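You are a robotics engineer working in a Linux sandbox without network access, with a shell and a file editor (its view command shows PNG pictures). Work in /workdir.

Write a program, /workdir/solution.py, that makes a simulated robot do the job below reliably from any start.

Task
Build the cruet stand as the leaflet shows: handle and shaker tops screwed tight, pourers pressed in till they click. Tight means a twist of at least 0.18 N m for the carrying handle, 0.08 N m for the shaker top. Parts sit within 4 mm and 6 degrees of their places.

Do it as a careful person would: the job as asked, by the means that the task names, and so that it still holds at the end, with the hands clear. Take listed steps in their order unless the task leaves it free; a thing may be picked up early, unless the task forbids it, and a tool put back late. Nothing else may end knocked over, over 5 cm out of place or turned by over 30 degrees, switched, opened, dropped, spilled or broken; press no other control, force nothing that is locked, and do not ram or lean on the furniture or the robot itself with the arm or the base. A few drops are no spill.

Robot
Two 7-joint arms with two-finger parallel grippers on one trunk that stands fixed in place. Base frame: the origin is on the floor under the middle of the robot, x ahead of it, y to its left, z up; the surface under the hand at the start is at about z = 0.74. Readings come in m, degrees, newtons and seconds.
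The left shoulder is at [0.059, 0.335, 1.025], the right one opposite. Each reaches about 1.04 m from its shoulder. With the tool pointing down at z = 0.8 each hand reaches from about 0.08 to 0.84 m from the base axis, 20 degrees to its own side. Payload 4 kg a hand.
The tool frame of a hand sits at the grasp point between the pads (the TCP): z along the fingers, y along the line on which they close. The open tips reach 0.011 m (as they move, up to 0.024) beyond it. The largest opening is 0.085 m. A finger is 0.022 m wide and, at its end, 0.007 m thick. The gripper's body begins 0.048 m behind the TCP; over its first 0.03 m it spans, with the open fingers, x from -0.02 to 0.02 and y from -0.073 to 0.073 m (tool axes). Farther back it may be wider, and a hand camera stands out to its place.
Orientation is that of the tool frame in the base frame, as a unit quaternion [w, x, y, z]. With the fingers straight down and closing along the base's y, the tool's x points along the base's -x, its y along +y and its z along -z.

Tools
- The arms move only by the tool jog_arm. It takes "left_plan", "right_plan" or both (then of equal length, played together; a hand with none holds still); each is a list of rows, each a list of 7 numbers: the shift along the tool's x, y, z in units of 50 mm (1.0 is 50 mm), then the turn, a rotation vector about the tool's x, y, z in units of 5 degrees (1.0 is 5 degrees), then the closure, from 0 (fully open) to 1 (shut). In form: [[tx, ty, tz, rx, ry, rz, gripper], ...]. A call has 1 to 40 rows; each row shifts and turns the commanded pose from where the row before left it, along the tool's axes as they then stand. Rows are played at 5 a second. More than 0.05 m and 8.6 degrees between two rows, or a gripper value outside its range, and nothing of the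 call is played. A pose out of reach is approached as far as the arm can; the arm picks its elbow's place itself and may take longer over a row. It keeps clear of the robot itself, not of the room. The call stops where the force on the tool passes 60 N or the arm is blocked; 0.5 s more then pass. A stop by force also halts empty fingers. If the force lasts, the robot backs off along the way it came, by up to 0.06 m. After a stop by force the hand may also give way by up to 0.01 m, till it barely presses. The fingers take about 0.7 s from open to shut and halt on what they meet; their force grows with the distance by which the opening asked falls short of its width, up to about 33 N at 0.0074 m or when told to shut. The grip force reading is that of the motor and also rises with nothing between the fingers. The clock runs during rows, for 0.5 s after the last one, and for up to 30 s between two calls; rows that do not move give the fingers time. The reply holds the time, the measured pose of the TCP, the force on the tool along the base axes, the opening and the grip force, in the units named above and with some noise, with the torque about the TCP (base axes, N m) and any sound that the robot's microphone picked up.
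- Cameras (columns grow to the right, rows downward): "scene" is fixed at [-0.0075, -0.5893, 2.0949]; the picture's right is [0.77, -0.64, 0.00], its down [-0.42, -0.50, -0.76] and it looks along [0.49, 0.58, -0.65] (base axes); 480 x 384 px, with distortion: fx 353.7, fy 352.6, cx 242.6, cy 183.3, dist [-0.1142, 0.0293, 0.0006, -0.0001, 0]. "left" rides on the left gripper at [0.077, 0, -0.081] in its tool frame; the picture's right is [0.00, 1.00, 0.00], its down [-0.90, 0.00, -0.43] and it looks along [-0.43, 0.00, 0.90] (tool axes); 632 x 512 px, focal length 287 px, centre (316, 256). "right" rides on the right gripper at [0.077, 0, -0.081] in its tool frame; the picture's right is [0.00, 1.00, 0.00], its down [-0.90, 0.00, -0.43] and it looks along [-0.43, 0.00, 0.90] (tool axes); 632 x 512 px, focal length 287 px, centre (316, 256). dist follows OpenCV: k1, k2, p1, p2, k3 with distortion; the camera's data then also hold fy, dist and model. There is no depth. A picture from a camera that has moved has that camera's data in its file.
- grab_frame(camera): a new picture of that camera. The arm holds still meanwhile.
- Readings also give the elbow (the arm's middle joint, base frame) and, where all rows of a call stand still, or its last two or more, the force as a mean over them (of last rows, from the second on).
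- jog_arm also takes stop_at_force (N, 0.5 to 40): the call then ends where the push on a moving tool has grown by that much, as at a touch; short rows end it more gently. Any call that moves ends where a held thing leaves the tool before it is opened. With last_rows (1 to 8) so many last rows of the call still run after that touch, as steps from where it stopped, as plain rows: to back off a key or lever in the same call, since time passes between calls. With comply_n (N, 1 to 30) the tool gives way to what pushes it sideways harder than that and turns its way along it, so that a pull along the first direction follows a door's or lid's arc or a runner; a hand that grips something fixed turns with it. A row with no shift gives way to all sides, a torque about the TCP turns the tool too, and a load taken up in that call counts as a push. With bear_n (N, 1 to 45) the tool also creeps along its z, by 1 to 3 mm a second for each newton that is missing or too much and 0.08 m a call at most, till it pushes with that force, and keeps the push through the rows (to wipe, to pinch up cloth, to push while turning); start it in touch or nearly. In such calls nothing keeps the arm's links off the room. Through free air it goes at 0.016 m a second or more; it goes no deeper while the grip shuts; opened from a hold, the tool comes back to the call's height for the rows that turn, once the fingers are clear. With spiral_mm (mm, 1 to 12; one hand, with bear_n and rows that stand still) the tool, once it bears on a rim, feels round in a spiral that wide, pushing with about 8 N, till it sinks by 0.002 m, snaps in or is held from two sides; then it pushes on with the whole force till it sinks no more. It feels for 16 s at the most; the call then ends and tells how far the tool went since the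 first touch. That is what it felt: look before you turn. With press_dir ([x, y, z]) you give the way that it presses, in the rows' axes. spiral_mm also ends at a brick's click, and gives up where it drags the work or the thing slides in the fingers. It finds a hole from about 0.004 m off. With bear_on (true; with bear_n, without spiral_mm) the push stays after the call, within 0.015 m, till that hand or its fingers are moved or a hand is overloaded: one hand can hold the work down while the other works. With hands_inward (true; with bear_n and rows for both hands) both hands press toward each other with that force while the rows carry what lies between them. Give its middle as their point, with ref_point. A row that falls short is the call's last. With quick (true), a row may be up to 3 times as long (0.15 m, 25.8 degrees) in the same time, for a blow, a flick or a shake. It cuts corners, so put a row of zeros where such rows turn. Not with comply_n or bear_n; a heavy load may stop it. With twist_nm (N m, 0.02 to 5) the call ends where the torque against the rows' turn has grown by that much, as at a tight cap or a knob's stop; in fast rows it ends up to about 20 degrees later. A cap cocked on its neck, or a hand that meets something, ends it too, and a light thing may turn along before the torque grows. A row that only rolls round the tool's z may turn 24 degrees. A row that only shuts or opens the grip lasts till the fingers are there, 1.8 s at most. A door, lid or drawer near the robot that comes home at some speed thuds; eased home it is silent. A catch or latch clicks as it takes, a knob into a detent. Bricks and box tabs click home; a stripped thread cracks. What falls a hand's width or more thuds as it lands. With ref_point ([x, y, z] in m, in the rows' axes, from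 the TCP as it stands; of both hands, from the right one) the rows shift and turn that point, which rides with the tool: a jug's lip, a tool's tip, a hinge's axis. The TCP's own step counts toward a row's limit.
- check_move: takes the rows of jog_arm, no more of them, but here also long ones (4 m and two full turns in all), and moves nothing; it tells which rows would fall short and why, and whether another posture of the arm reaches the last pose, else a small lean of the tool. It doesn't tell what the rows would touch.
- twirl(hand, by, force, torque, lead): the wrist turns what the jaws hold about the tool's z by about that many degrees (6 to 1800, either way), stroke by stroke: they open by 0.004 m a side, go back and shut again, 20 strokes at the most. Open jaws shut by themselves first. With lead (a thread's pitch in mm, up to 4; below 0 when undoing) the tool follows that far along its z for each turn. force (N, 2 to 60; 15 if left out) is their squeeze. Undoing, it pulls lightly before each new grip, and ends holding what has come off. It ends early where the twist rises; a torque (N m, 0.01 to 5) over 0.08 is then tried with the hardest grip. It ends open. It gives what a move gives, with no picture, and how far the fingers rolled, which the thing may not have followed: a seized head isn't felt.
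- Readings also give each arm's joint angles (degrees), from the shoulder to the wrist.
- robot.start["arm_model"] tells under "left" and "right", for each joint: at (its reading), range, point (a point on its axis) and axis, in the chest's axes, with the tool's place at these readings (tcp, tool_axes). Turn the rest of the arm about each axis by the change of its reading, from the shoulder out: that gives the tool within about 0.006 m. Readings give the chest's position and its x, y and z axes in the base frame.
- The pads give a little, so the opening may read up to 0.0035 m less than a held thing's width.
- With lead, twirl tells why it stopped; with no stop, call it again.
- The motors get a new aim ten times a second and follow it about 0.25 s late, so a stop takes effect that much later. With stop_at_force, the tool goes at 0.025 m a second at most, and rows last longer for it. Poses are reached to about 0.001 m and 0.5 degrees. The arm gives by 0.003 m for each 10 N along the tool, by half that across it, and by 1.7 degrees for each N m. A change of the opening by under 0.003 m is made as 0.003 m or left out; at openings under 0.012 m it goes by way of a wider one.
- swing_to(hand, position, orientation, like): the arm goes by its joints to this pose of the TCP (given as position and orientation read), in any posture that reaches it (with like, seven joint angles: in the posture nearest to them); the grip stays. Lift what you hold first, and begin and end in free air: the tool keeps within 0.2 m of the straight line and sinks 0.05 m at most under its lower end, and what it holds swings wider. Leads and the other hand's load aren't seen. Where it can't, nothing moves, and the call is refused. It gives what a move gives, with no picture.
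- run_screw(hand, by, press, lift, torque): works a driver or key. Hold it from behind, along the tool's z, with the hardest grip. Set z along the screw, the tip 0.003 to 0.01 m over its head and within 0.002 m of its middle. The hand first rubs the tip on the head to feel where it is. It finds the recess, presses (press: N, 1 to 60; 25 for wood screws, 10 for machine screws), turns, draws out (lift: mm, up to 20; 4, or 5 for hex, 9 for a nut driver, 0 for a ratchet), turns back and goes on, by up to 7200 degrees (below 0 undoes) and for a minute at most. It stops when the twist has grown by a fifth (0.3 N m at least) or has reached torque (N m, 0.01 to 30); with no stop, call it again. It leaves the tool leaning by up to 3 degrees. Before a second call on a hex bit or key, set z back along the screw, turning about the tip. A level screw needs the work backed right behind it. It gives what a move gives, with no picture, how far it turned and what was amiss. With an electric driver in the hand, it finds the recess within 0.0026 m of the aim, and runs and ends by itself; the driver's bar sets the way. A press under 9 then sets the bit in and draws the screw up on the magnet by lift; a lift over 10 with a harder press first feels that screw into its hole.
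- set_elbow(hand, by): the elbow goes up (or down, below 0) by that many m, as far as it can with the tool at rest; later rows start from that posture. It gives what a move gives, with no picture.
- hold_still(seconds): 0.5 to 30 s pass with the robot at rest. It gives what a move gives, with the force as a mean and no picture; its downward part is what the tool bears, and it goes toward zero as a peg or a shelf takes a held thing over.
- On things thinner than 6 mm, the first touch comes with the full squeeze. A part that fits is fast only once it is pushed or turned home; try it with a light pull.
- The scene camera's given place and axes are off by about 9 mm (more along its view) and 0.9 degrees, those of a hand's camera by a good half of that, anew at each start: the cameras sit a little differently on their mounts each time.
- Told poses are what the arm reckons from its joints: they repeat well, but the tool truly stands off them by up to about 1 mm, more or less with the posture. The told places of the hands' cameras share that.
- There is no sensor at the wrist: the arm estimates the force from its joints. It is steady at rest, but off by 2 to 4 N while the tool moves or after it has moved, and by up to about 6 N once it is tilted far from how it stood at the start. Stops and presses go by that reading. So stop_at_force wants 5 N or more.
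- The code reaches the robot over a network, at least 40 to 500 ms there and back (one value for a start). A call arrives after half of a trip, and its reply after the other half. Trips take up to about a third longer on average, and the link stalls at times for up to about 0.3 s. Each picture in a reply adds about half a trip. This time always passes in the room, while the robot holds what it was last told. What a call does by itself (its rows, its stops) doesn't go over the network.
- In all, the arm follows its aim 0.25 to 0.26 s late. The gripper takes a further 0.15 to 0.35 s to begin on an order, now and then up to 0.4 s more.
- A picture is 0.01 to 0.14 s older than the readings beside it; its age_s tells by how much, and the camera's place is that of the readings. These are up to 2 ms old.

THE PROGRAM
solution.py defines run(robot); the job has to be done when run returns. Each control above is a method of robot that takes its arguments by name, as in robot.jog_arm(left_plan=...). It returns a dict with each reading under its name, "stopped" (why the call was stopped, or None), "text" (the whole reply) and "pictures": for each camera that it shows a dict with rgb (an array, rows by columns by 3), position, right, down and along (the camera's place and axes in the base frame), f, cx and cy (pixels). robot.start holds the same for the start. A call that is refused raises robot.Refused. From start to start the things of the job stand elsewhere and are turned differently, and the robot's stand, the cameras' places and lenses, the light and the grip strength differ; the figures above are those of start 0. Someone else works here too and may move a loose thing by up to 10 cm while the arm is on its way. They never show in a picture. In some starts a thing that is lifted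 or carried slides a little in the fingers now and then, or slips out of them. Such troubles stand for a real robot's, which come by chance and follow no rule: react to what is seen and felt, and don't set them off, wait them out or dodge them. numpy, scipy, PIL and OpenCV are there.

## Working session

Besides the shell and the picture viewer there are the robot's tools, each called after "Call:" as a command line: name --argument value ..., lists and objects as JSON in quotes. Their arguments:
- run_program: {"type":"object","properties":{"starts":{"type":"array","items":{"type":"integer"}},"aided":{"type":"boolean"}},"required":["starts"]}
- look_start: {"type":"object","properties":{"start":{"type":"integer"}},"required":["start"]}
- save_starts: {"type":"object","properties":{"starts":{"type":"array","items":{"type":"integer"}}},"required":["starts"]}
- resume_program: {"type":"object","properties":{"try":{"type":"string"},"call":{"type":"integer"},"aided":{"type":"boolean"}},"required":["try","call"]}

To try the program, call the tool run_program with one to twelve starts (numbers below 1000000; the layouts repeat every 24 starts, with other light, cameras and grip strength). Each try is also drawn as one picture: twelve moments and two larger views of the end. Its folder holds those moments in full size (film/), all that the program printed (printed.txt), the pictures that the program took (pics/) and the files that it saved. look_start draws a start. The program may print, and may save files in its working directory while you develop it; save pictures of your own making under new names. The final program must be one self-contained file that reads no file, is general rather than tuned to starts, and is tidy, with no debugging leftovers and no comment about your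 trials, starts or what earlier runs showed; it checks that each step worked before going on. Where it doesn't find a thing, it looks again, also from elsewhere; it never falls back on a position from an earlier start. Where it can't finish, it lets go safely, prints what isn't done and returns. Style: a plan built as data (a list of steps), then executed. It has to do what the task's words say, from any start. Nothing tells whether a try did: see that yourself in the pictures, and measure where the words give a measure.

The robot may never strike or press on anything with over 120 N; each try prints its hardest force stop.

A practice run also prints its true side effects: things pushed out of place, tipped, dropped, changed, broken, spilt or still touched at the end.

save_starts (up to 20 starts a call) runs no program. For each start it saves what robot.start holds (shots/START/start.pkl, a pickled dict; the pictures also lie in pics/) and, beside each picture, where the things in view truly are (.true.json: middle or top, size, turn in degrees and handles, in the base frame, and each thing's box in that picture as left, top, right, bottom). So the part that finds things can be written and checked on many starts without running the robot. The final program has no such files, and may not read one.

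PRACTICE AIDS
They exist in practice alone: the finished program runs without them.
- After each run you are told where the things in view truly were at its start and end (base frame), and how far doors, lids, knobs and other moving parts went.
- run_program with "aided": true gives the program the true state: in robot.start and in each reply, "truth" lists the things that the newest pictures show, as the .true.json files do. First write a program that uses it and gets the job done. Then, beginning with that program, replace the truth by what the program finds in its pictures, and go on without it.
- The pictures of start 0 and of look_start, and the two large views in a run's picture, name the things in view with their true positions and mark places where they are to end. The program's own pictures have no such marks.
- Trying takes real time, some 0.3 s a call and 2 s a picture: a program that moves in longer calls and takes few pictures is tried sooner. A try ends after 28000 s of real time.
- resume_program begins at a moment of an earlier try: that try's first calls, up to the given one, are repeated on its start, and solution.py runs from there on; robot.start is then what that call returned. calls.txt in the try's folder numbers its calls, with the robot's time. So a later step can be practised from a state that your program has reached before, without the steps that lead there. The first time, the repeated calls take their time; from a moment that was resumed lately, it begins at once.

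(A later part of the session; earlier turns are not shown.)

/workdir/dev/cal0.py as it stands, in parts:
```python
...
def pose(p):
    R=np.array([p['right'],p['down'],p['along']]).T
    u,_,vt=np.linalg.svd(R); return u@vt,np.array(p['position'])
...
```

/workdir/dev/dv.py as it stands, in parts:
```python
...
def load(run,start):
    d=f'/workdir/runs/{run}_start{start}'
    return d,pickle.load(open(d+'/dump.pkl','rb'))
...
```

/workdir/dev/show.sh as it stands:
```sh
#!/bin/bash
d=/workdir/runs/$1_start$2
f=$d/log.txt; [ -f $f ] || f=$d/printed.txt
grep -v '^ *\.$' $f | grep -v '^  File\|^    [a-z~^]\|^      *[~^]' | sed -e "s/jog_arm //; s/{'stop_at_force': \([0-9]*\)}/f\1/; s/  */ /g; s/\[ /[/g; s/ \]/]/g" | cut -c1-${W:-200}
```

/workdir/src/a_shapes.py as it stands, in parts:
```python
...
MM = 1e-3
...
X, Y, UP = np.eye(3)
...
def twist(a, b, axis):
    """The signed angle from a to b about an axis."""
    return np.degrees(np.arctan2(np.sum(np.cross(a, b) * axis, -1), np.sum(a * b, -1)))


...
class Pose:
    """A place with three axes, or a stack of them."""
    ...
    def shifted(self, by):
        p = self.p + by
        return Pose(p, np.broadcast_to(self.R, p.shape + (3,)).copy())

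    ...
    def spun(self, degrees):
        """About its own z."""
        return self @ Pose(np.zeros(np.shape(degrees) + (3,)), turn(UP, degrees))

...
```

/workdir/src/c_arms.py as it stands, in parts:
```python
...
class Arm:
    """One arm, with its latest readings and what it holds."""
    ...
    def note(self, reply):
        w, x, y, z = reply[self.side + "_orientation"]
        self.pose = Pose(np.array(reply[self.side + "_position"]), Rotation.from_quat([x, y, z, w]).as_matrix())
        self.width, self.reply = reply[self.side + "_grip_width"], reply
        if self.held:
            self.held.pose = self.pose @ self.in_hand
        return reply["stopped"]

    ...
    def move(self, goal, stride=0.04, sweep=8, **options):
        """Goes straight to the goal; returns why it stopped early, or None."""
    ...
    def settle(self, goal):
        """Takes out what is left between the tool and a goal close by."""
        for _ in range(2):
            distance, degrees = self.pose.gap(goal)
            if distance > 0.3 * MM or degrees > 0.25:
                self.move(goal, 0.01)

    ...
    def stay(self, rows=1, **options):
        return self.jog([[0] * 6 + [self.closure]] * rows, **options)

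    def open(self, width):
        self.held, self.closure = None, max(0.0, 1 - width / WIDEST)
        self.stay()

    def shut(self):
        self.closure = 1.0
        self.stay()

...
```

```bash
cd /workdir && for s in 1 5 7 10 22 23; do echo == $s; W=150 dev/show.sh 019 $s | grep -A3 " aim " | grep -v "^--" | grep "aim\|f6\|bear\|sits" | cut -c1-130 | head -40; done | awk '{$1="";print}' | head -150
```

```text
 1
 #60 aim [379. -76. 795.2]
 #64 r f6 [379.2 -76.3 791.3] F [0.3 1.1 -5.1] Tz 0.05 w 25.8 TOUCH
 #65 r f6 [379.1 -76.3 791.2] F [-1.4 -0.5 -1.5] Tz 0.2 w 25.8
 #98 aim [377.4 -77.3 806.3]
 #102 l f6 [378.3 -76.7 809.2] F [3.2 1.4 0.9] Tz -0.12 w 47.1 TOUCH
 #103 l f6 [378.4 -77.5 806.] F [4.3 1.2 0.8] Tz -0.06 w 46.7 TOUCH
 #104 l f6 [378.3 -77.4 806.] F [4.5 1. 1.2] Tz -0.03 w 46.7 TOUCH
 #128 aim [420. 257.2 774.9]
 #132 l f6 [420.5 256.6 768.8] F [-1.2 1.9 0.3] Tz 0.1 w 9.5
 #150 aim [420. 323.3 774.5]
 #154 l f6 [419.5 323.5 774.1] F [0.5 1.9 0.5] Tz 0.09 w 9.9 TOUCH
 #155 l f6 [420.4 322.9 773.3] F [0.5 2.7 1.3] Tz -0.01 w 9.9 TOUCH
 #175 aim [415.6 223.7 809.7]
 #179 l f6 [415.6 222.8 810.3] F [0.4 3.1 2.] Tz -0.2 w 9.9 TOUCH
 #180 l f6 [415.4 222.7 810.3] F [0.4 2.7 2.4] Tz -0.05 w 9.9 TOUCH
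 #199 aim [378.5 -75.7 923.6]
 #203 l f6 [377.7 -76.2 934.8] F [-0.1 1.9 0.9] Tz 0.01 w 29.6 TOUCH
 #204 l f6 [377.9 -76.1 934.3] F [0.3 2.3 0.3] Tz -0.15 w 29.6 TOUCH
 #205 l {'bear_n': 10, 'spiral_mm': 4} [383.2 -86.9 923.8] F [-0.9 0. 7.4] Tz -0.22 w 29.6 {'the left tool went since the fi
 #344 aim [350.8 -240.1 856.3]
 #346 r f6 [350.7 -241.2 881.2] F [-0.3 0.6 -5.8] Tz -0.01 w 33.1 TOUCH {'stops so far': '1, the hardest at 74 N'}
 #435 aim [351.3 -318.8 866.3]
 #437 r f6 [350.9 -322. 892.4] F [-0.4 0.4 -4.9] Tz -0.03 w 34.6 TOUCH {'stops so far': '2, the hardest at 75 N'}
 5
 #93 aim [423.6 -246. 791.1]
 #97 r f6 [423.5 -246.1 793.2] F [-1.3 1.3 2.1] Tz 0.11 w 44.8 TOUCH
 #98 r f6 [423.6 -246.2 792.8] F [-0.9 1.8 -0.1] Tz 0.15 w 44.8 TOUCH
 #118 aim [422.4 -26. 791.1]
 #122 r f6 [422.3 -26. 788.] F [-1.8 0.4 -4.] Tz 0.16 w 25.9 TOUCH
 #123 r f6 [422. -25.6 788.] F [-2.7 0.2 0.6] Tz 0.14 w 25.9
 7
 #60 aim [382.5 -75.9 792.3]
 #64 r f6 [382.2 -76.8 789.6] F [0.9 -2.4 -4.5] Tz 0.18 w 25.9 TOUCH
 #65 r f6 [382.4 -76.7 789.8] F [0.7 -2.7 -5.3] Tz 0.15 w 25.9 TOUCH
 #99 aim [379.2 -76. 807.1]
 #103 l f6 [379.2 -75.8 830.6] F [0.1 1.6 1.3] Tz -0.18 w 46.8 TOUCH
 #104 l f6 [379.2 -75.8 830.6] F [0.1 1.7 1.7] Tz -0.12 w 46.8 TOUCH
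 #105 l {'bear_n': 10, 'spiral_mm': 4} [380.7 -76.2 806.4] F [0.2 1.8 5.3] Tz -0.28 w 46.8 stopped in row 2 (left hand): it
 #130 aim [380.1 -77.1 923.5]
 #134 l f6 [381.2 -76.7 923.6] F [0. 0.6 0.5] Tz -0.16 w 30.1 TOUCH
 #135 l f6 [381.2 -76.6 923.5] F [0.3 1.2 0.1] Tz -0.26 w 30.1 TOUCH
 #140 sits handle [138, 140] True [1.18, 1.23] err [-0.9 -1.1 0.3] tilt 0/0
 #177 aim [428.8 -77.7 872.1]
 #181 r f6 [428.7 -77.1 871.8] F [-1.5 -1.3 2.] Tz 0.14 w 21.6 TOUCH
 #182 r f6 [428.8 -76.8 871.8] F [-1.6 -1.8 1.5] Tz 0.11 w 21.6 TOUCH
 #187 sits oil cruet [185, 187] True [1.45, 1.45] err [-1. -0.6 -0.3] tilt 0/0
 #205 aim [420.1 250.8 773.]
 #209 r f6 [420.6 251.4 774.3] F [-2.3 0.4 2.1] Tz 0.16 w 45.2 TOUCH
 #210 r f6 [420.7 251.5 774.1] F [-1.8 0.6 0.7] Tz -0.04 w 45.2 TOUCH
 #231 aim [354.8 240. 788.9]
 #235 l f6 [355.2 239.5 791.3] F [0.6 0. 2.2] Tz -0.26 w 45.2 TOUCH
 #236 l f6 [355.3 239.6 791.3] F [0.8 0.1 2.5] Tz -0.34 w 45.2 TOUCH
 #257 aim [332.1 -76. 871.8]
 #261 l f6 [332.4 -75.8 874.1] F [0.3 -1.2 1.] Tz -0.26 w 22.0 TOUCH
 #262 l f6 [332.3 -75.8 874.1] F [0.5 -1.2 1.1] Tz -0.25 w 22.0 TOUCH
 #267 sits vinegar cruet [265, 267] True [1.53, 1.53] err [-0.7 -0. -0.4] tilt 0/0
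 #286 aim [429.3 -77.1 895.9]
 #290 l f6 [429.1 -77. 895.4] F [0.3 -0.6 0.7] Tz -0.25 w 20.9 TOUCH
 #291 l f6 [429.5 -77.2 895.4] F [0.3 -0.6 0.7] Tz -0.2 w 20.9 TOUCH
 #296 sits pourer [294, 296] True [1.46, 1.46] err [-0.7 -1.2 0.6] tilt 0/0
 #333 aim [332.6 -75.9 895.7]
 #337 l f6 [333.1 -75.7 895.4] F [-0.7 0.5 0.3] Tz -0.26 w 20.9 TOUCH
 #338 l f6 [332.9 -75.9 895.4] F [-0.7 0.3 0.8] Tz -0.33 w 20.9 TOUCH
 #343 sits pourer [341, 343] True [1.22, 1.22] err [-0.7 -0.1 0.6] tilt 0/0
 #473 aim [420.1 224.4 785.2]
 #477 l f6 [420.2 224.3 786.2] F [-1.5 1.1 2.2] Tz -0.3 w 32.0 TOUCH
 #478 l f6 [420.4 224.3 786.4] F [-2. 1.1 2.1] Tz -0.32 w 32.0 TOUCH
 #500 aim [435.6 -17.2 819.9]
 #504 l f6 [435. -17.6 821.3] F [-0.1 1.4 1.4] Tz -0.14 w 32.4 TOUCH
 #505 l f6 [434.9 -17.5 821.4] F [-0.3 2. 0.9] Tz -0.34 w 32.4 TOUCH
 #510 sits salt shaker [508, 510] True [1.61, 1.61] err [-0.5 -0.2 -0.4] tilt 0/0
 10
 #73 aim [420. 240.6 774.5]
 #77 r f6 [419.8 241.1 771.4] F [0.1 1. 1.7] Tz 0.14 w 32.4 TOUCH
 #78 r f6 [419.5 240.3 771.2] F [-0.7 0.9 3.1] Tz 0.11 w 32.4 TOUCH
 #99 aim [420. -26. 792.4]
 #103 r f6 [419.6 -26.2 789.5] F [-0.7 -0.2 -9.1] Tz 0.05 w 26.0 TOUCH
 #104 r f6 [420. -26.3 789.1] F [-0.7 -1.7 -9.] Tz 0.04 w 26.0 TOUCH
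 #137 aim [417.3 -25.4 806.6]
 #141 l f6 [418.6 -25.2 812.8] F [3.9 0.4 1.3] Tz -0.12 w 46.8 TOUCH
 #142 l f6 [418.3 -25.3 807.] F [4.2 -0.3 2.8] Tz -0.2 w 46.8 TOUCH
 #143 l f6 [418.4 -25.3 806.8] F [5. -0.6 2.8] Tz -0.21 w 46.8 TOUCH
 #167 aim [350. 220.1 773.6]
 #171 l f6 [350. 220.3 774.1] F [-0.6 2.4 1.4] Tz -0.09 w 9.6 TOUCH
 #172 l f6 [350. 220.2 774.2] F [0.3 0.8 -0.8] Tz 0.0 w 9.6 TOUCH
 22
 #62 aim [424.6 -26. 791.9]
 #66 l f6 [424.5 -26.4 789.3] F [0.6 0.5 -4.9] Tz -0.18 w 26.1 TOUCH
 #67 l f6 [424.6 -26.4 789.3] F [0.4 -0.5 -3.4] Tz -0.22 w 26.1 TOUCH
 #99 aim [422.1 -26.7 806.4]
 #103 l f6 [422.5 -26.6 805.9] F [-1. 0.3 2.2] Tz 0.19 w 46.8 TOUCH
 #104 l f6 [422.5 -26.6 805.9] F [-1.2 0. 2.5] Tz 0.17 w 46.8 TOUCH
 #109 sits rail [107, 109] True [1.65, 1.65] err [0.2 0.8 -0.1] tilt 0/0 dyaw 0.1
 #128 aim [419.9 230.6 773.6]
 #132 l f6 [420.5 230.3 773.6] F [0.5 0.8 1.] Tz 0.08 w 9.6 TOUCH
 #133 l f6 [420.1 230.4 773.5] F [-0.2 1.1 0.6] Tz 0.12 w 9.6 TOUCH
 #211 aim [419.9 336.9 809.7]
 #215 l f6 [420.1 337.2 811.6] F [1.7 -1.5 1.8] Tz -0.43 w 9.6 TOUCH
 #216 l f6 [420.1 337.4 811.5] F [0.4 -0.3 0.8] Tz -0.29 w 9.6 TOUCH
 #238 aim [422.9 -27.5 923.6]
 #242 l f6 [423.3 -26.6 925.9] F [-1.4 2.2 2.1] Tz -0.12 w 30.0 TOUCH
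 #243 l f6 [423.3 -26.7 925.9] F [-1.2 2.9 2.8] Tz -0.12 w 30.0 TOUCH
 #248 sits handle [246, 248] True [1.12, 1.12] err [-0.1 -1.6 0.3] tilt 0/0
 #283 aim [420.1 -255.7 776.6]
 #287 r f6 [420.5 -255.9 775.9] F [1.2 -0.1 1.2] Tz 0.28 w 45.3 TOUCH
 #288 r f6 [420.3 -255.8 775.6] F [0.8 -0.1 1.] Tz 0.15 w 45.3 TOUCH
 #309 aim [424.5 232.6 789.5]
 #313 r f6 [424.3 233. 791.3] F [4.3 0.4 3.] Tz 0.64 w 45.6 TOUCH
 #314 r f6 [424.2 232.8 791.2] F [4.4 0.4 3.5] Tz 0.75 w 45.6 TOUCH
 #339 aim [470.9 -28.4 874.7]
 #343 l f6 [471.5 -29.2 874.7] F [-1.2 -0.8 1.7] Tz 0.01 w 21.6 TOUCH
 #344 l f6 [470.8 -28.8 874.6] F [-1. -0.6 1.2] Tz 0.0 w 21.6 TOUCH
 #349 sits oil cruet [347, 349] True [1.45, 1.45] err [-0.1 -0.7 -0.3] tilt 0/0
 #369 aim [420. -290.9 773.3]
 #373 r f6 [419.5 -291.7 778.8] F [0.1 0. 1.] Tz 0.21 w 45.9 TOUCH
 #374 r f6 [419.6 -291.6 778.8] F [0.4 0.1 1.3] Tz 0.21 w 45.9 TOUCH
 #395 aim [424.3 232.5 789.9]
 #399 r f6 [424.6 232.7 791.9] F [3.9 -0.4 2.4] Tz 0.63 w 44.7 TOUCH
 #400 r f6 [424.4 232.4 791.7] F [3.1 -0.2 3.1] Tz 0.55 w 44.7 TOUCH
 #425 aim [373.7 -25.7 871.9]
 #429 l f6 [374.4 -26.7 874.7] F [-1.5 0. 2.6] Tz 0.13 w 21.6 TOUCH
 #430 l f6 [374. -26.1 874.8] F [-1.4 -0.4 2.7] Tz 0.09 w 21.6 TOUCH
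 #435 sits vinegar cruet [433, 435] True [1.39, 1.39] err [0.6 0.3 -0.4] tilt 0/0
 #455 aim [469.9 -28.8 895.9]
 #459 l f6 [470.5 -29.5 896.] F [-0.1 0.1 1.9] Tz -0.17 w 20.7 TOUCH
 #460 l f6 [469.8 -28.7 895.9] F [-0.8 0.3 2.7] Tz -0.18 w 20.7 TOUCH
 23
 #61 aim [421.4 -26. 793.4]
 #65 l f6 [421.6 -25.9 789.5] F [-0.7 -1.2 -6.6] Tz -0.04 w 25.9 TOUCH
 #66 l f6 [421.4 -25.9 789.5] F [-0.9 -1.3 -5.1] Tz 0.03 w 25.9 TOUCH
 #98 aim [419.9 -25.4 806.9]
 #102 l f6 [420.6 -25.6 806.6] F [0.5 -0.3 -1.9] Tz -0.03 w 46.7 TOUCH
 #103 l f6 [420.6 -25.6 806.6] F [0.2 -0.3 -1.7] Tz -0.01 w 46.7 TOUCH
 #108 sits rail [106, 108] True [1.67, 1.67] err [0. 0.9 -0.] tilt 0/0 dyaw 0.4
 #128 aim [421.2 -26. 923.7]
 #132 l f6 [421.9 -25.3 923.7] F [1.7 -1.2 0.] Tz 0.01 w 30.1 TOUCH
 #133 l f6 [421.9 -25.7 923.7] F [0.4 -0.7 0.4] Tz 0.03 w 30.1 TOUCH
 #138 sits handle [136, 138] True [1.33, 1.33] err [1.1 -0.1 0.4] tilt 0/0
 #179 aim [419.9 -255. 777.3]
 #183 r f6 [420.2 -255.1 775.1] F [-1.3 0.3 0.3] Tz -0.03 w 44.5 TOUCH
 #184 r f6 [420.1 -254.8 774.9] F [-0.3 0.6 -1.4] Tz -0.05 w 44.5 TOUCH
 #205 aim [424.5 232.1 789.8]
 #209 r f6 [424.5 232.3 792.3] F [-0.9 -0.1 0.6] Tz 0.14 w 44.8 TOUCH
 #210 r f6 [424.6 232.1 792.1] F [-1. -0.2 0.9] Tz 0.16 w 44.8 TOUCH
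 #234 aim [468.9 -32.1 872.4]
 #238 l f6 [468.9 -32.1 875.1] F [-0.9 0.6 0.1] Tz -0.13 w 21.6 TOUCH
 #239 l f6 [468.7 -31.7 875.1] F [-0.8 0.3 -0.3] Tz -0.14 w 21.6 TOUCH
 #244 sits oil cruet [242, 244] True [1.41, 1.42] err [3.2 -1.2 0.] tilt 0/0
 #266 aim [370.2 -21.2 871.9]
```

```bash
cd /workdir && cat > dev/test_handle.py <<'EOF'

np.set_printoptions(precision=1, suppress=True, linewidth=220)
def run(robot):
    arm = Arm.__new__(Arm); arm.robot, arm.side, arm.sign, arm.held, arm.closure = robot, 'left', 1, None, 1-40/85
    arm.note(robot.hold_still(seconds=0.5)); F=open('log.txt','w')
    def truth():
        T = {t['name']:t for t in robot.grab_frame(camera='left')['truth']}
        return [(T[k]['yaw'], T[k]['centre']) if k in T else None for k in ('carrying handle', 'cruet stand', 'holed rail')]
    print(truth(), file=F, flush=True)
    for by, tq in [(1800,.28),(1800,.28),(40,.2),(40,.28),(40,.36),(40,.45),(40,.55),(40,.7)]:
        r = robot.twirl(hand='left', by=by, force=30, torque=tq, lead=1.25); arm.note(r)
        print(by, tq, r['stopped'], r.get('fingers rolled'), r.get('heard'), r['left_wrist_torque'], truth(), file=F, flush=True)
        if by == 40 and tq == .2: print(r['text'], file=F)
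EOF
cat src/a_shapes.py src/b_vision.py src/c_arms.py dev/test_handle.py > solution.py; python3 - <<'EOF'
import pickle
for st in (7,22,23):
    D=pickle.load(open(f'/workdir/runs/019_start{st}/dump.pkl','rb')); last=None
    for e in D:
        for v in e['views']:
            if 'truth' in v:
                T={t['name']:t for t in v['truth']}
                cur=tuple((T[k]['yaw'] if k in T else None) for k in ('cruet stand','holed rail','carrying handle'))
                if cur!=last and cur[1] is not None and T['holed rail']['centre'][0]<.5: print(st,v['call'],cur,end='; ')
                last=cur
    print()
EOF
```

```text
7 99 (-180.0, -179.0, -90.0); 7 108 (180.0, 180.0, -90.0); 7 161 (179.0, 179.0, -101.0); 7 621 (180.0, 179.0, -99.0); 
22 99 (-180.0, -178.0, 138.0); 22 107 (-180.0, 180.0, 138.0); 22 128 (-180.0, 180.0, 0.0); 22 140 (-180.0, 180.0, 3.0); 22 211 (-180.0, 180.0, 57.0); 22 238 (-180.0, 180.0, 56.0); 22 246 (180.0, 180.0, 56.0); 22 271 (178.0, 178.0, 48.0); 
23 98 (-180.0, -179.0, -90.0); 23 106 (-180.0, -180.0, -90.0); 23 160 (173.0, 173.0, -107.0); 
```

Call:
resume_program --try "019_start7" --call 151 --aided true

```text
start 7: the program ran to its end; ended at 442 s after 18 calls; force stops 0; side effects: none; picture: runs/023_start7/film.png
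truly, at the start (base frame, m): cruet stand middle [0.592, -0.093, 0.774], turned -142.0 degrees; holed rail middle [0.545, 0.13, 0.774], turned -90.0 degrees; green oil cruet middle [0.711, -0.41, 0.806], turned 128.0 degrees; brown vinegar cruet middle [0.689, -0.525, 0.763], turned 179.0 degrees; white salt shaker middle [0.694, -0.201, 0.756], turned 176.0 degrees; black pepper shaker middle [0.6, -0.285, 0.783], turned -90.0 degrees; blue toothpick pot middle [0.636, -0.373, 0.783], turned -42.0 degrees; carrying handle middle [0.655, 0.07, 0.821], turned -90.0 degrees; pourer middle [0.655, 0.19, 0.772], turned -90.0 degrees; pourer middle [0.655, 0.13, 0.772], turned -90.0 degrees; shaker top middle [0.537, -0.279, 0.758], turned -180.0 degrees; shaker top middle [0.566, -0.357, 0.758], turned 117.0 degrees; white cruet board middle [0.6, -0.35, 0.745], turned -90.0 degrees; red drying board middle [0.6, 0.13, 0.756], turned -90.0 degrees; blue saucer middle [0.52, -0.7, 0.758], turned -90.0 degrees
truly, at the end (base frame, m): cruet stand middle [0.406, -0.082, 0.774], turned 74.0 degrees; holed rail middle [0.406, -0.082, 0.788], turned 74.0 degrees; green oil cruet middle [0.711, -0.41, 0.806], turned 128.0 degrees; brown vinegar cruet middle [0.689, -0.525, 0.763], turned 179.0 degrees; white salt shaker middle [0.694, -0.201, 0.756], turned 176.0 degrees; black pepper shaker middle [0.6, -0.285, 0.783], turned -90.0 degrees; blue toothpick pot middle [0.636, -0.373, 0.783], turned -42.0 degrees; carrying handle middle [0.381, -0.075, 0.855], turned 151.0 degrees; shaker top middle [0.537, -0.279, 0.758], turned -180.0 degrees; shaker top middle [0.566, -0.357, 0.758], turned 117.0 degrees; red drying board middle [0.6, 0.13, 0.756], turned -90.0 degrees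; white cruet board middle [0.6, -0.35, 0.745], turned -90.0 degrees; blue saucer middle [0.52, -0.7, 0.758], turned -90.0 degrees
```

```bash
cd /workdir && cat runs/023_start7/log.txt | cut -c1-600
```

```text
[(-90.0, [0.381, -0.076, 0.86]), (180.0, [0.381, -0.05, 0.774]), (180.0, [0.381, -0.05, 0.788])]
1800 0.28 None 810.0 None [-0.14, 0.49, -0.18] [(-180.0, [0.381, -0.077, 0.858]), (180.0, [0.381, -0.051, 0.774]), (179.0, [0.381, -0.05, 0.788])]
1800 0.28 the twist at the wrist rose to the torque asked for 630.0 None [-0.44, 0.01, -0.14] [(-100.0, [0.381, -0.076, 0.855]), (178.0, [0.382, -0.05, 0.774]), (178.0, [0.382, -0.05, 0.788])]
40 0.2 the twist at the wrist rose to the torque asked for 1.0 None [-0.44, 0.21, -0.19] [(-109.0, [0.381, -0.075, 0.855]), (173.0, [0.384, -0.05, 0.774]), (172.0, [0.384, -0.049, 0.788])]
time_s: 379.7
left_position: [0.38, -0.0771, 0.9206]
left_orientation: [0.0, -0.501, 0.866, 0.0]
left_force: [1.1, 1.3, 0.9]
left_mean force: [1.12, 1.24, 0.9]
left_wrist_torque: [-0.44, 0.21, -0.19]
left_grip_width: 0.0448
left_grasp_force: 0.0
left_joint angles: [35.8, 37.4, -27.3, 81.8, 17.9, 65.1, 54.1]
left_elbow: [0.2689, 0.187, 1.3611]
right_position: [0.3493, -0.4498, 1.0508]
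right_orientation: [-0.003, 0.501, 0.866, -0.003]
right_force: [-1.4, 0.6, 0.3]
right_mean force: [-1.51, 0.54, 0.37]
right_wrist_torque: [-0.17, -0.23, 0.14]
right_grip_width: 0.0356
right_grasp_force: 0.1
right_joint angles: [-10.9, 1.5, 11.9, 104.3, 0.0, 74.7, 142.6]
right_elbow: [0.071, -0.338, 1.4451]
chest position: [-0.0001, 0.0001, 1.0246]
chest axes: [[1.0, 0.0, 0.0], [0.0, 1.0, 0.0], [0.0, 0.0, 1.0]]
fingers rolled: 1.0
strokes: 2
stopped: the twist at the wrist rose to the torque asked for
40 0.28 the twist at the wrist rose to the torque asked for 1.0 None [-0.04, -0.03, -0.28] [(-111.0, [0.381, -0.076, 0.855]), (169.0, [0.386, -0.05, 0.774]), (168.0, [0.386, -0.05, 0.788])]
40 0.36 None 40.0 None [-0.27, -0.27, -0.31] [(-129.0, [0.381, -0.076, 0.855]), (153.0, [0.392, -0.053, 0.774]), (153.0, [0.392, -0.052, 0.788])]
40 0.45 None 40.0 None [-0.25, 0.25, -0.32] [(-162.0, [0.381, -0.076, 0.855]), (120.0, [0.404, -0.063, 0.774]), (120.0, [0.404, -0.062, 0.788])]
40 0.55 None 40.0 None [-0.25, 0.18, -0.24] [(-171.0, [0.38, -0.075, 0.855]), (112.0, [0.405, -0.066, 0.774]), (111.0, [0.405, -0.065, 0.788])]
40 0.7 None 40.0 None [-0.17, 0.06, -0.08] [(151.0, [0.381, -0.075, 0.855]), (74.0, [0.406, -0.082, 0.774]), (74.0, [0.406, -0.082, 0.788])]
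```

```bash
cd /workdir && cat > dev/test_handle.py <<'EOF'

np.set_printoptions(precision=1, suppress=True, linewidth=220)
def run(robot):
    arm = Arm.__new__(Arm); arm.robot, arm.side, arm.sign, arm.held, arm.closure = robot, 'left', 1, None, 1-44/85
    arm.note(robot.hold_still(seconds=0.5)); F=open('log.txt','w')
    def truth():
        T = {t['name']:t for t in robot.grab_frame(camera='left')['truth']}
        a, b = T['carrying handle'], T['cruet stand']
        return a['yaw'], b['yaw'], (b['yaw']-a['yaw'])%360, a['centre'][2]
    print(truth(), file=F, flush=True)
    for by, tq in [(200,.05),(200,.09),(200,.09),(200,.12),(200,.12),(200,.15),(200,.2),(1000,.22)]:
        r = robot.twirl(hand='left', by=by, force=30, torque=tq, lead=1.25); arm.note(r)
        print(by, tq, r['stopped'], r.get('fingers rolled'), r.get('heard'), r['left_wrist_torque'], truth(), file=F, flush=True)
    tool = arm.pose
    for f in (0, 0, 3, 3, 6, 6, 10, 10, 15, 15):
        arm.settle(tool); arm.shut(); k = dict(bear_n=f) if f else {}
        arm.stay(3, **k); t0 = arm.reply['left_wrist_torque'][2]
        arm.move(arm.pose.spun(6), sweep=1, **k)
        print(f, round(arm.reply['left_wrist_torque'][2]-t0, 2), arm.reply['left_force'], arm.reply.get('heard'), truth(), file=F, flush=True)
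        arm.open(0.044)
EOF
cat src/a_shapes.py src/b_vision.py src/c_arms.py dev/test_handle.py > solution.py
```

```text
(no output)
```

Call:
resume_program --try "019_start7" --call 151 --aided true

```text
start 7: the program ran to its end; ended at 479 s after 86 calls; force stops 0; side effects: none; picture: runs/024_start7/film.png
truly, at the start (base frame, m): cruet stand middle [0.592, -0.093, 0.774], turned -142.0 degrees; holed rail middle [0.545, 0.13, 0.774], turned -90.0 degrees; green oil cruet middle [0.711, -0.41, 0.806], turned 128.0 degrees; brown vinegar cruet middle [0.689, -0.525, 0.763], turned 179.0 degrees; white salt shaker middle [0.694, -0.201, 0.756], turned 176.0 degrees; black pepper shaker middle [0.6, -0.285, 0.783], turned -90.0 degrees; blue toothpick pot middle [0.636, -0.373, 0.783], turned -42.0 degrees; carrying handle middle [0.655, 0.07, 0.821], turned -90.0 degrees; pourer middle [0.655, 0.19, 0.772], turned -90.0 degrees; pourer middle [0.655, 0.13, 0.772], turned -90.0 degrees; shaker top middle [0.537, -0.279, 0.758], turned -180.0 degrees; shaker top middle [0.566, -0.357, 0.758], turned 117.0 degrees; white cruet board middle [0.6, -0.35, 0.745], turned -90.0 degrees; red drying board middle [0.6, 0.13, 0.756], turned -90.0 degrees; blue saucer middle [0.52, -0.7, 0.758], turned -90.0 degrees
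truly, at the end (base frame, m): cruet stand middle [0.383, -0.049, 0.774], turned 177.0 degrees; holed rail middle [0.383, -0.049, 0.788], turned 177.0 degrees; green oil cruet middle [0.711, -0.41, 0.806], turned 128.0 degrees; brown vinegar cruet middle [0.689, -0.525, 0.763], turned 179.0 degrees; white salt shaker middle [0.694, -0.201, 0.756], turned 176.0 degrees; black pepper shaker middle [0.6, -0.285, 0.783], turned -90.0 degrees; blue toothpick pot middle [0.636, -0.373, 0.783], turned -42.0 degrees; carrying handle middle [0.382, -0.075, 0.855], turned -107.0 degrees; shaker top middle [0.537, -0.279, 0.758], turned -180.0 degrees; shaker top middle [0.566, -0.357, 0.758], turned 117.0 degrees; red drying board middle [0.6, 0.13, 0.756], turned -90.0 degrees; white cruet board middle [0.6, -0.35, 0.745], turned -90.0 degrees; blue saucer middle [0.52, -0.7, 0.758], turned -90.0 degrees
```

```bash
cd /workdir && cat runs/024_start7/log.txt | cut -c1-300
```

```text
(-90.0, 180.0, 270.0, 0.86)
200 0.05 None 200.0 None [-0.43, 0.01, -0.22] (70.0, 180.0, 110.0, 0.86)
200 0.09 None 200.0 None [-0.17, -0.08, -0.2] (-130.0, 180.0, 310.0, 0.859)
200 0.09 None 200.0 None [-0.18, 0.05, -0.2] (31.0, 180.0, 149.0, 0.858)
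200 0.12 None 200.0 None [-0.17, -0.12, -0.27] (-169.0, 180.0, 349.0, 0.858)
200 0.12 None 200.0 None [-0.42, 0.11, -0.22] (-9.0, 180.0, 189.0, 0.857)
200 0.15 None 200.0 None [-0.38, 0.01, -0.33] (151.0, 180.0, 29.0, 0.856)
200 0.2 None 200.0 None [0.02, 0.2, -0.28] (-48.0, 180.0, 228.0, 0.856)
1000 0.22 the twist at the wrist rose to the torque asked for 41.0 None [-0.45, 0.05, -0.19] (-100.0, 179.0, 279.0, 0.855)
0 0.55 [-0.3, 0.4, 1.5] None (-103.0, 178.0, 281.0, 0.855)
0 0.42 [-1.8, 2.3, 0.7] None (-104.0, 177.0, 281.0, 0.855)
3 0.44 [-0.2, -0.1, 2.2] None (-105.0, 177.0, 282.0, 0.855)
3 0.48 [-1.0, -0.1, 3.3] None (-105.0, 177.0, 282.0, 0.855)
6 0.65 [-1.4, 2.0, 5.1] None (-105.0, 177.0, 282.0, 0.855)
6 0.59 [-2.7, -0.4, 6.0] None (-106.0, 177.0, 283.0, 0.855)
10 0.32 [-3.2, 1.2, 8.7] None (-106.0, 177.0, 283.0, 0.855)
10 0.6 [-3.3, 2.5, 9.3] None (-106.0, 177.0, 283.0, 0.855)
15 0.13 [-4.5, 5.3, 15.2] None (-106.0, 178.0, 284.0, 0.855)
15 0.55 [-4.2, 1.8, 13.1] None (-107.0, 177.0, 284.0, 0.855)
```

```bash
cd /workdir; head -3 runs/022_start7/calls.txt; wc -l runs/022_start7/calls.txt; grep -n "hold_still" runs/022_start7/calls.txt runs/021_start7/calls.txt | head; W=170 dev/show.sh 019 7 | sed -n 132,147p; sed -n 573,593p runs/019_start7/calls.txt | tr '\n' ';'
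```

```text
1 15.7 s swing_to
2 19.6 s swing_to
3 23.0 s jog_arm
891 runs/022_start7/calls.txt
runs/022_start7/calls.txt:588:588 1027.2 s hold_still
runs/021_start7/calls.txt:588:588 1027.2 s hold_still
 968.0 #542 STEP set_in salt top cpu 56
 978.0 #549 confirm top [547, 549] True [1.23, 1.23] moved [-0.1 0.4 0.] err [-0.3 -0. -0.2] tilt 0/0
 978.0 #549 way top right w30/40 a0 lean 0 cost 1.7 -> salt top [433.6 -18.5 818.5]
 994.7 #563 in hand top 563 [0.97, 1.04] was err [0.1 -0.7 -1.4] tilt 0/0 now err [-0.1 -0.8 -1.4] tilt 0/0
 994.7 #563 confirm salt shaker [561, 563] True [1.43, 1.43] moved [-0.1 -0.2 0.] err [-0.5 0.3 -0.4] tilt 0/0
 994.7 #563 aim [433.6 -18.6 845.2]
1000.2 #567 r f6 [433.6 -18.7 844.8] F [-0.2 -1.3 1.8] Tz 0.38 w 30.4 TOUCH 
1001.5 #568 r f6 [433.5 -18.9 844.8] F [-0.3 -1.2 1.5] Tz 0.39 w 30.4 TOUCH 
1005.6 #573 sits top [571, 573] True [1.42, 1.42] err [0.5 0.3 -0.9] tilt 0/0
1005.6 #573 STEP screw_top salt top cpu 58
1018.1 #581 confirm top [579, 581] True [1.52, 1.52] moved [-0.6 -0.8 0.] err [-0.2 -0.5 -0.9] tilt 0/0
1018.1 #581 way top left w30/40 a0 lean 0 cost 0.0 -> None None
1028.5 #589 l {'bear_n': 16} [434.2 -20.6 845.6] F [-2.6 2.8 13.] Tz -0.22 w 30.4 
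1031.3 #590 l {'bear_n': 16} [434. -20.3 844.4] F [-0.4 2.5 13.6] Tz -0.29 w 30.4 
salt top: row 1 steps farther than a row can; nothing moved
1035.4 #593 STEP screw_top salt top cpu 58
573 1005.7 s grab_frame;574 1007.3 s jog_arm;575 1010.2 s jog_arm;576 1013.7 s jog_arm;577 1015.7 s jog_arm;578 1017.0 s jog_arm;579 1017.0 s grab_frame;580 1018.1 s jog_arm;581 1018.2 s grab_frame;582 1019.2 s jog_arm;583 1020.0 s jog_arm;584 1021.6 s jog_arm;585 1024.5 s jog_arm;586 1025.3 s jog_arm;587 1026.1 s jog_arm;588 1027.3 s jog_arm;589 1028.5 s jog_arm;590 1031.3 s jog_arm;591 1032.9 s jog_arm;592 1033.7 s jog_arm;593 1035.4 s jog_arm;
```

```bash
cd /workdir && cat > dev/test_top.py <<'EOF'

np.set_printoptions(precision=1, suppress=True, linewidth=220)
def run(robot):
    arm = Arm.__new__(Arm); arm.robot, arm.side, arm.sign, arm.held, arm.closure = robot, 'left', 1, None, 1-40/85
    arm.note(robot.hold_still(seconds=0.5)); F=open('log.txt','w')
    def truth():
        T = {t['name']:t for t in robot.grab_frame(camera='left')['truth'] if t['centre'][0] < .5}
        return T['shaker top'], T['white salt shaker']
    tool = arm.pose.shifted(0.0015*UP); done = 0; a0,b0 = truth(); rel=0
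    plan = [(6,80)]*8+[(3,40)]*4+[(6,40)]*2+[(10,40)]*2+[(15,40)]*3+[(18,40)]*2+[(2,-30),(4,-30),(6,-30),(8,-30),(10,-30),(12,-30),(15,-30),(18,-30)]+[(15,40)]*4
    for i,(f,by) in enumerate(plan):
        if i: tool = Pose(np.r_[np.array(b0['centre'][:2])+off, tool.p[2]], tool.R)
        else: off = tool.p[:2]-b0['centre'][:2]
        arm.settle(tool.shifted(-min(5, 2.5*done/360)*MM*UP).spun(40*(by<0)))
        arm.shut(); arm.stay(3, bear_n=f); a = arm.pose; t0 = arm.reply['left_wrist_torque'][2]
        st = arm.move(arm.pose.spun(by), bear_n=f)
        went = twist(a.R[:,0], arm.pose.R[:,0], a.z); a1,b1 = truth()
        da,db = [(u['yaw']-v['yaw']+180)%360-180 for u,v in((a0,a1),(b0,b1))]; a0,b0=a1,b1; rel+=da-db; done=rel
        print(i, f'F{f} went {went:.0f} top {da:.0f} shaker {db:.0f} rel {rel:.0f} z {a.p[2]*1e3:.1f} {(arm.pose.p[2]-a.p[2])*1e3:.1f} dTz {arm.reply["left_wrist_torque"][2]-t0:.2f}', np.array(arm.reply['left_force']), 'STOP' if st else '', a1['foot_top_z'], a1['tilt'], arm.reply.get('heard',''), file=F, flush=True)
        arm.open(0.04)
        arm.move(tool.shifted(0.002*UP))
EOF
cat src/a_shapes.py src/b_vision.py src/c_arms.py dev/test_top.py > solution.py
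```

```text
(no output)
```

Call:
resume_program --try "019_start7" --call 587 --aided true

```text
start 7: the program ran to its end; ended at 1349 s after 265 calls; force stops 0; side effects: none; picture: runs/025_start7/film.png
truly, at the start (base frame, m): cruet stand middle [0.592, -0.093, 0.774], turned -142.0 degrees; holed rail middle [0.545, 0.13, 0.774], turned -90.0 degrees; green oil cruet middle [0.711, -0.41, 0.806], turned 128.0 degrees; brown vinegar cruet middle [0.689, -0.525, 0.763], turned 179.0 degrees; white salt shaker middle [0.694, -0.201, 0.756], turned 176.0 degrees; black pepper shaker middle [0.6, -0.285, 0.783], turned -90.0 degrees; blue toothpick pot middle [0.636, -0.373, 0.783], turned -42.0 degrees; carrying handle middle [0.655, 0.07, 0.821], turned -90.0 degrees; pourer middle [0.655, 0.19, 0.772], turned -90.0 degrees; pourer middle [0.655, 0.13, 0.772], turned -90.0 degrees; shaker top middle [0.537, -0.279, 0.758], turned -180.0 degrees; shaker top middle [0.566, -0.357, 0.758], turned 117.0 degrees; white cruet board middle [0.6, -0.35, 0.745], turned -90.0 degrees; red drying board middle [0.6, 0.13, 0.756], turned -90.0 degrees; blue saucer middle [0.52, -0.7, 0.758], turned -90.0 degrees
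truly, at the end (base frame, m): cruet stand middle [0.382, -0.051, 0.774], turned 179.0 degrees; holed rail middle [0.382, -0.05, 0.788], turned 179.0 degrees; green oil cruet middle [0.43, -0.077, 0.812], turned 69.0 degrees; brown vinegar cruet middle [0.334, -0.074, 0.812], turned 152.0 degrees; white salt shaker middle [0.436, -0.017, 0.789], turned 31.0 degrees; black pepper shaker middle [0.329, -0.016, 0.789], turned -75.0 degrees; blue toothpick pot middle [0.636, -0.373, 0.783], turned -42.0 degrees; carrying handle middle [0.382, -0.077, 0.855], turned -101.0 degrees; pourer middle [0.43, -0.077, 0.882], turned -120.0 degrees; shaker top middle [0.436, -0.017, 0.823], turned -64.0 degrees; shaker top middle [0.566, -0.357, 0.758], turned 117.0 degrees; red drying board middle [0.6, 0.13, 0.756], turned -90.0 degrees; white cruet board middle [0.6, -0.35, 0.745], turned -90.0 degrees; blue saucer middle [0.52, -0.7, 0.758], turned -90.0 degrees; cruet stand leaflet middle [0.873, -0.033, 0.873], turned -91.0 degrees
```

```bash
cd /workdir && cat runs/025_start7/log.txt | cut -c1-170
```

```text
0 F6 went 80 top 80 shaker 2 rel 78 z 847.6 -0.6 dTz 0.02 [0.  1.5 6.3]  [0.819, 0.836] 1 
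1 F6 went 79 top 79 shaker 8 rel 149 z 846.6 -0.5 dTz 0.16 [1.2 0.8 6.5]  [0.818, 0.835] 1 
2 F6 went 80 top 80 shaker 2 rel 227 z 846.1 -0.2 dTz -0.04 [-3.7  2.3  6.5]  [0.818, 0.835] 0 
3 F6 went 80 top 80 shaker 4 rel 303 z 845.8 -0.4 dTz -0.01 [-2.3  1.4  7. ]  [0.817, 0.834] 1 
4 F6 went 80 top 80 shaker 1 rel 382 z 845.0 -0.6 dTz -0.03 [-2.5  3.   6.9]  [0.816, 0.834] 0 
5 F6 went 80 top 79 shaker 1 rel 460 z 844.7 -0.5 dTz -0.07 [-1.7  0.4  5.6]  [0.816, 0.833] 0 
6 F6 went 80 top 81 shaker 1 rel 540 z 844.2 -0.9 dTz 0.02 [-3.   1.   5.2]  [0.815, 0.833] 1 
7 F6 went 80 top 80 shaker 1 rel 619 z 843.6 -0.7 dTz -0.14 [-2.8  0.4  5.1]  [0.815, 0.832] 1 
8 F3 went 40 top 41 shaker 2 rel 658 z 842.9 -0.4 dTz 0.15 [-3.2  0.2  5.5]  [0.814, 0.832] 2 
9 F3 went 40 top 39 shaker 1 rel 696 z 843.0 -0.3 dTz 0.11 [-1.3 -1.3  3.5]  [0.814, 0.832] 1 
10 F3 went 40 top 40 shaker 35 rel 701 z 843.1 0.0 dTz -0.21 [-2.4 -0.9  1.6]  [0.814, 0.832] 1 
11 F3 went 40 top 40 shaker 40 rel 701 z 843.1 0.0 dTz -0.16 [-0.2 -1.1  3.1]  [0.814, 0.832] 1 
12 F6 went 40 top 40 shaker 33 rel 708 z 842.6 0.0 dTz -0.04 [-2.1 -0.3  6.5]  [0.814, 0.832] 1 
13 F6 went 40 top 39 shaker 39 rel 708 z 843.1 -0.3 dTz 0.36 [-1.4  1.1  5.5]  [0.814, 0.832] 1 
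14 F10 went 40 top 40 shaker 34 rel 714 z 842.3 -0.1 dTz -0.13 [-3.5  0.6 10.8]  [0.814, 0.831] 0 
15 F10 went 40 top 34 shaker 34 rel 714 z 843.1 -1.1 dTz 0.18 [-4.6  1.  10.2]  [0.814, 0.831] 0 
16 F15 went 40 top 27 shaker 27 rel 714 z 842.3 -3.0 dTz -0.16 [-1.6  2.1 14.7]  [0.814, 0.831] 0 
17 F15 went 40 top 30 shaker 24 rel 720 z 842.7 -3.1 dTz 0.31 [-5.4  2.4 16.4]  [0.814, 0.831] 0 
18 F15 went 40 top 31 shaker 31 rel 720 z 841.8 -2.0 dTz 0.18 [-5.   2.2 17. ]  [0.814, 0.831] 0 
19 F18 went 40 top 28 shaker 28 rel 720 z 841.2 -3.8 dTz 0.13 [-5.7  3.7 18.5]  [0.814, 0.831] 0 
20 F18 went 40 top 30 shaker 30 rel 720 z 841.7 -3.6 dTz 0.29 [-4.4  3.1 17.3]  [0.814, 0.831] 0 
21 F2 went -30 top -30 shaker -30 rel 720 z 842.4 0.1 dTz 0.02 [-0.8  0.6  1.8]  [0.814, 0.832] 1 
22 F4 went -30 top -30 shaker -30 rel 720 z 841.5 -0.1 dTz -0.09 [-1.9  1.1  3.3]  [0.814, 0.832] 1 
23 F6 went -30 top -30 shaker -30 rel 720 z 842.5 -0.2 dTz 0.22 [-0.9  4.3  8.1]  [0.814, 0.832] 1 
24 F8 went -30 top -29 shaker -29 rel 720 z 842.9 -0.2 dTz 0.10 [-1.7  2.2  8.6]  [0.814, 0.832] 1 
25 F10 went -29 top -30 shaker -27 rel 717 z 842.6 -0.3 dTz -0.27 [-4.4  4.8 11.2]  [0.814, 0.831] 1 
26 F12 went -30 top -29 shaker -29 rel 717 z 841.5 -0.5 dTz -0.09 [-2.1  3.5 14.3]  [0.814, 0.831] 0 
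27 F15 went -30 top -30 shaker -8 rel 695 z 842.5 0.1 dTz -0.06 [-2.9  3.5 12.8]  [0.814, 0.831] 0 
28 F18 went -30 top -30 shaker 0 rel 665 z 841.4 -0.8 dTz 0.21 [-1.4  3.8 16.4]  [0.814, 0.832] 0 
29 F15 went 40 top 39 shaker 1 rel 703 z 841.9 -0.5 dTz 0.03 [-3.8  4.4 15.1]  [0.814, 0.831] 0 
30 F15 went 40 top 39 shaker 22 rel 720 z 841.3 -0.7 dTz 0.15 [-3.8  3.3 15.1]  [0.814, 0.831] 0 
31 F15 went 40 top 40 shaker 40 rel 720 z 841.7 -1.0 dTz 0.25 [-3.4  4.9 16.3]  [0.814, 0.831] 0 
32 F15 went 40 top 31 shaker 31 rel 720 z 842.2 -2.2 dTz 0.27 [-3.4  2.7 15.1]  [0.814, 0.831] 0 
```

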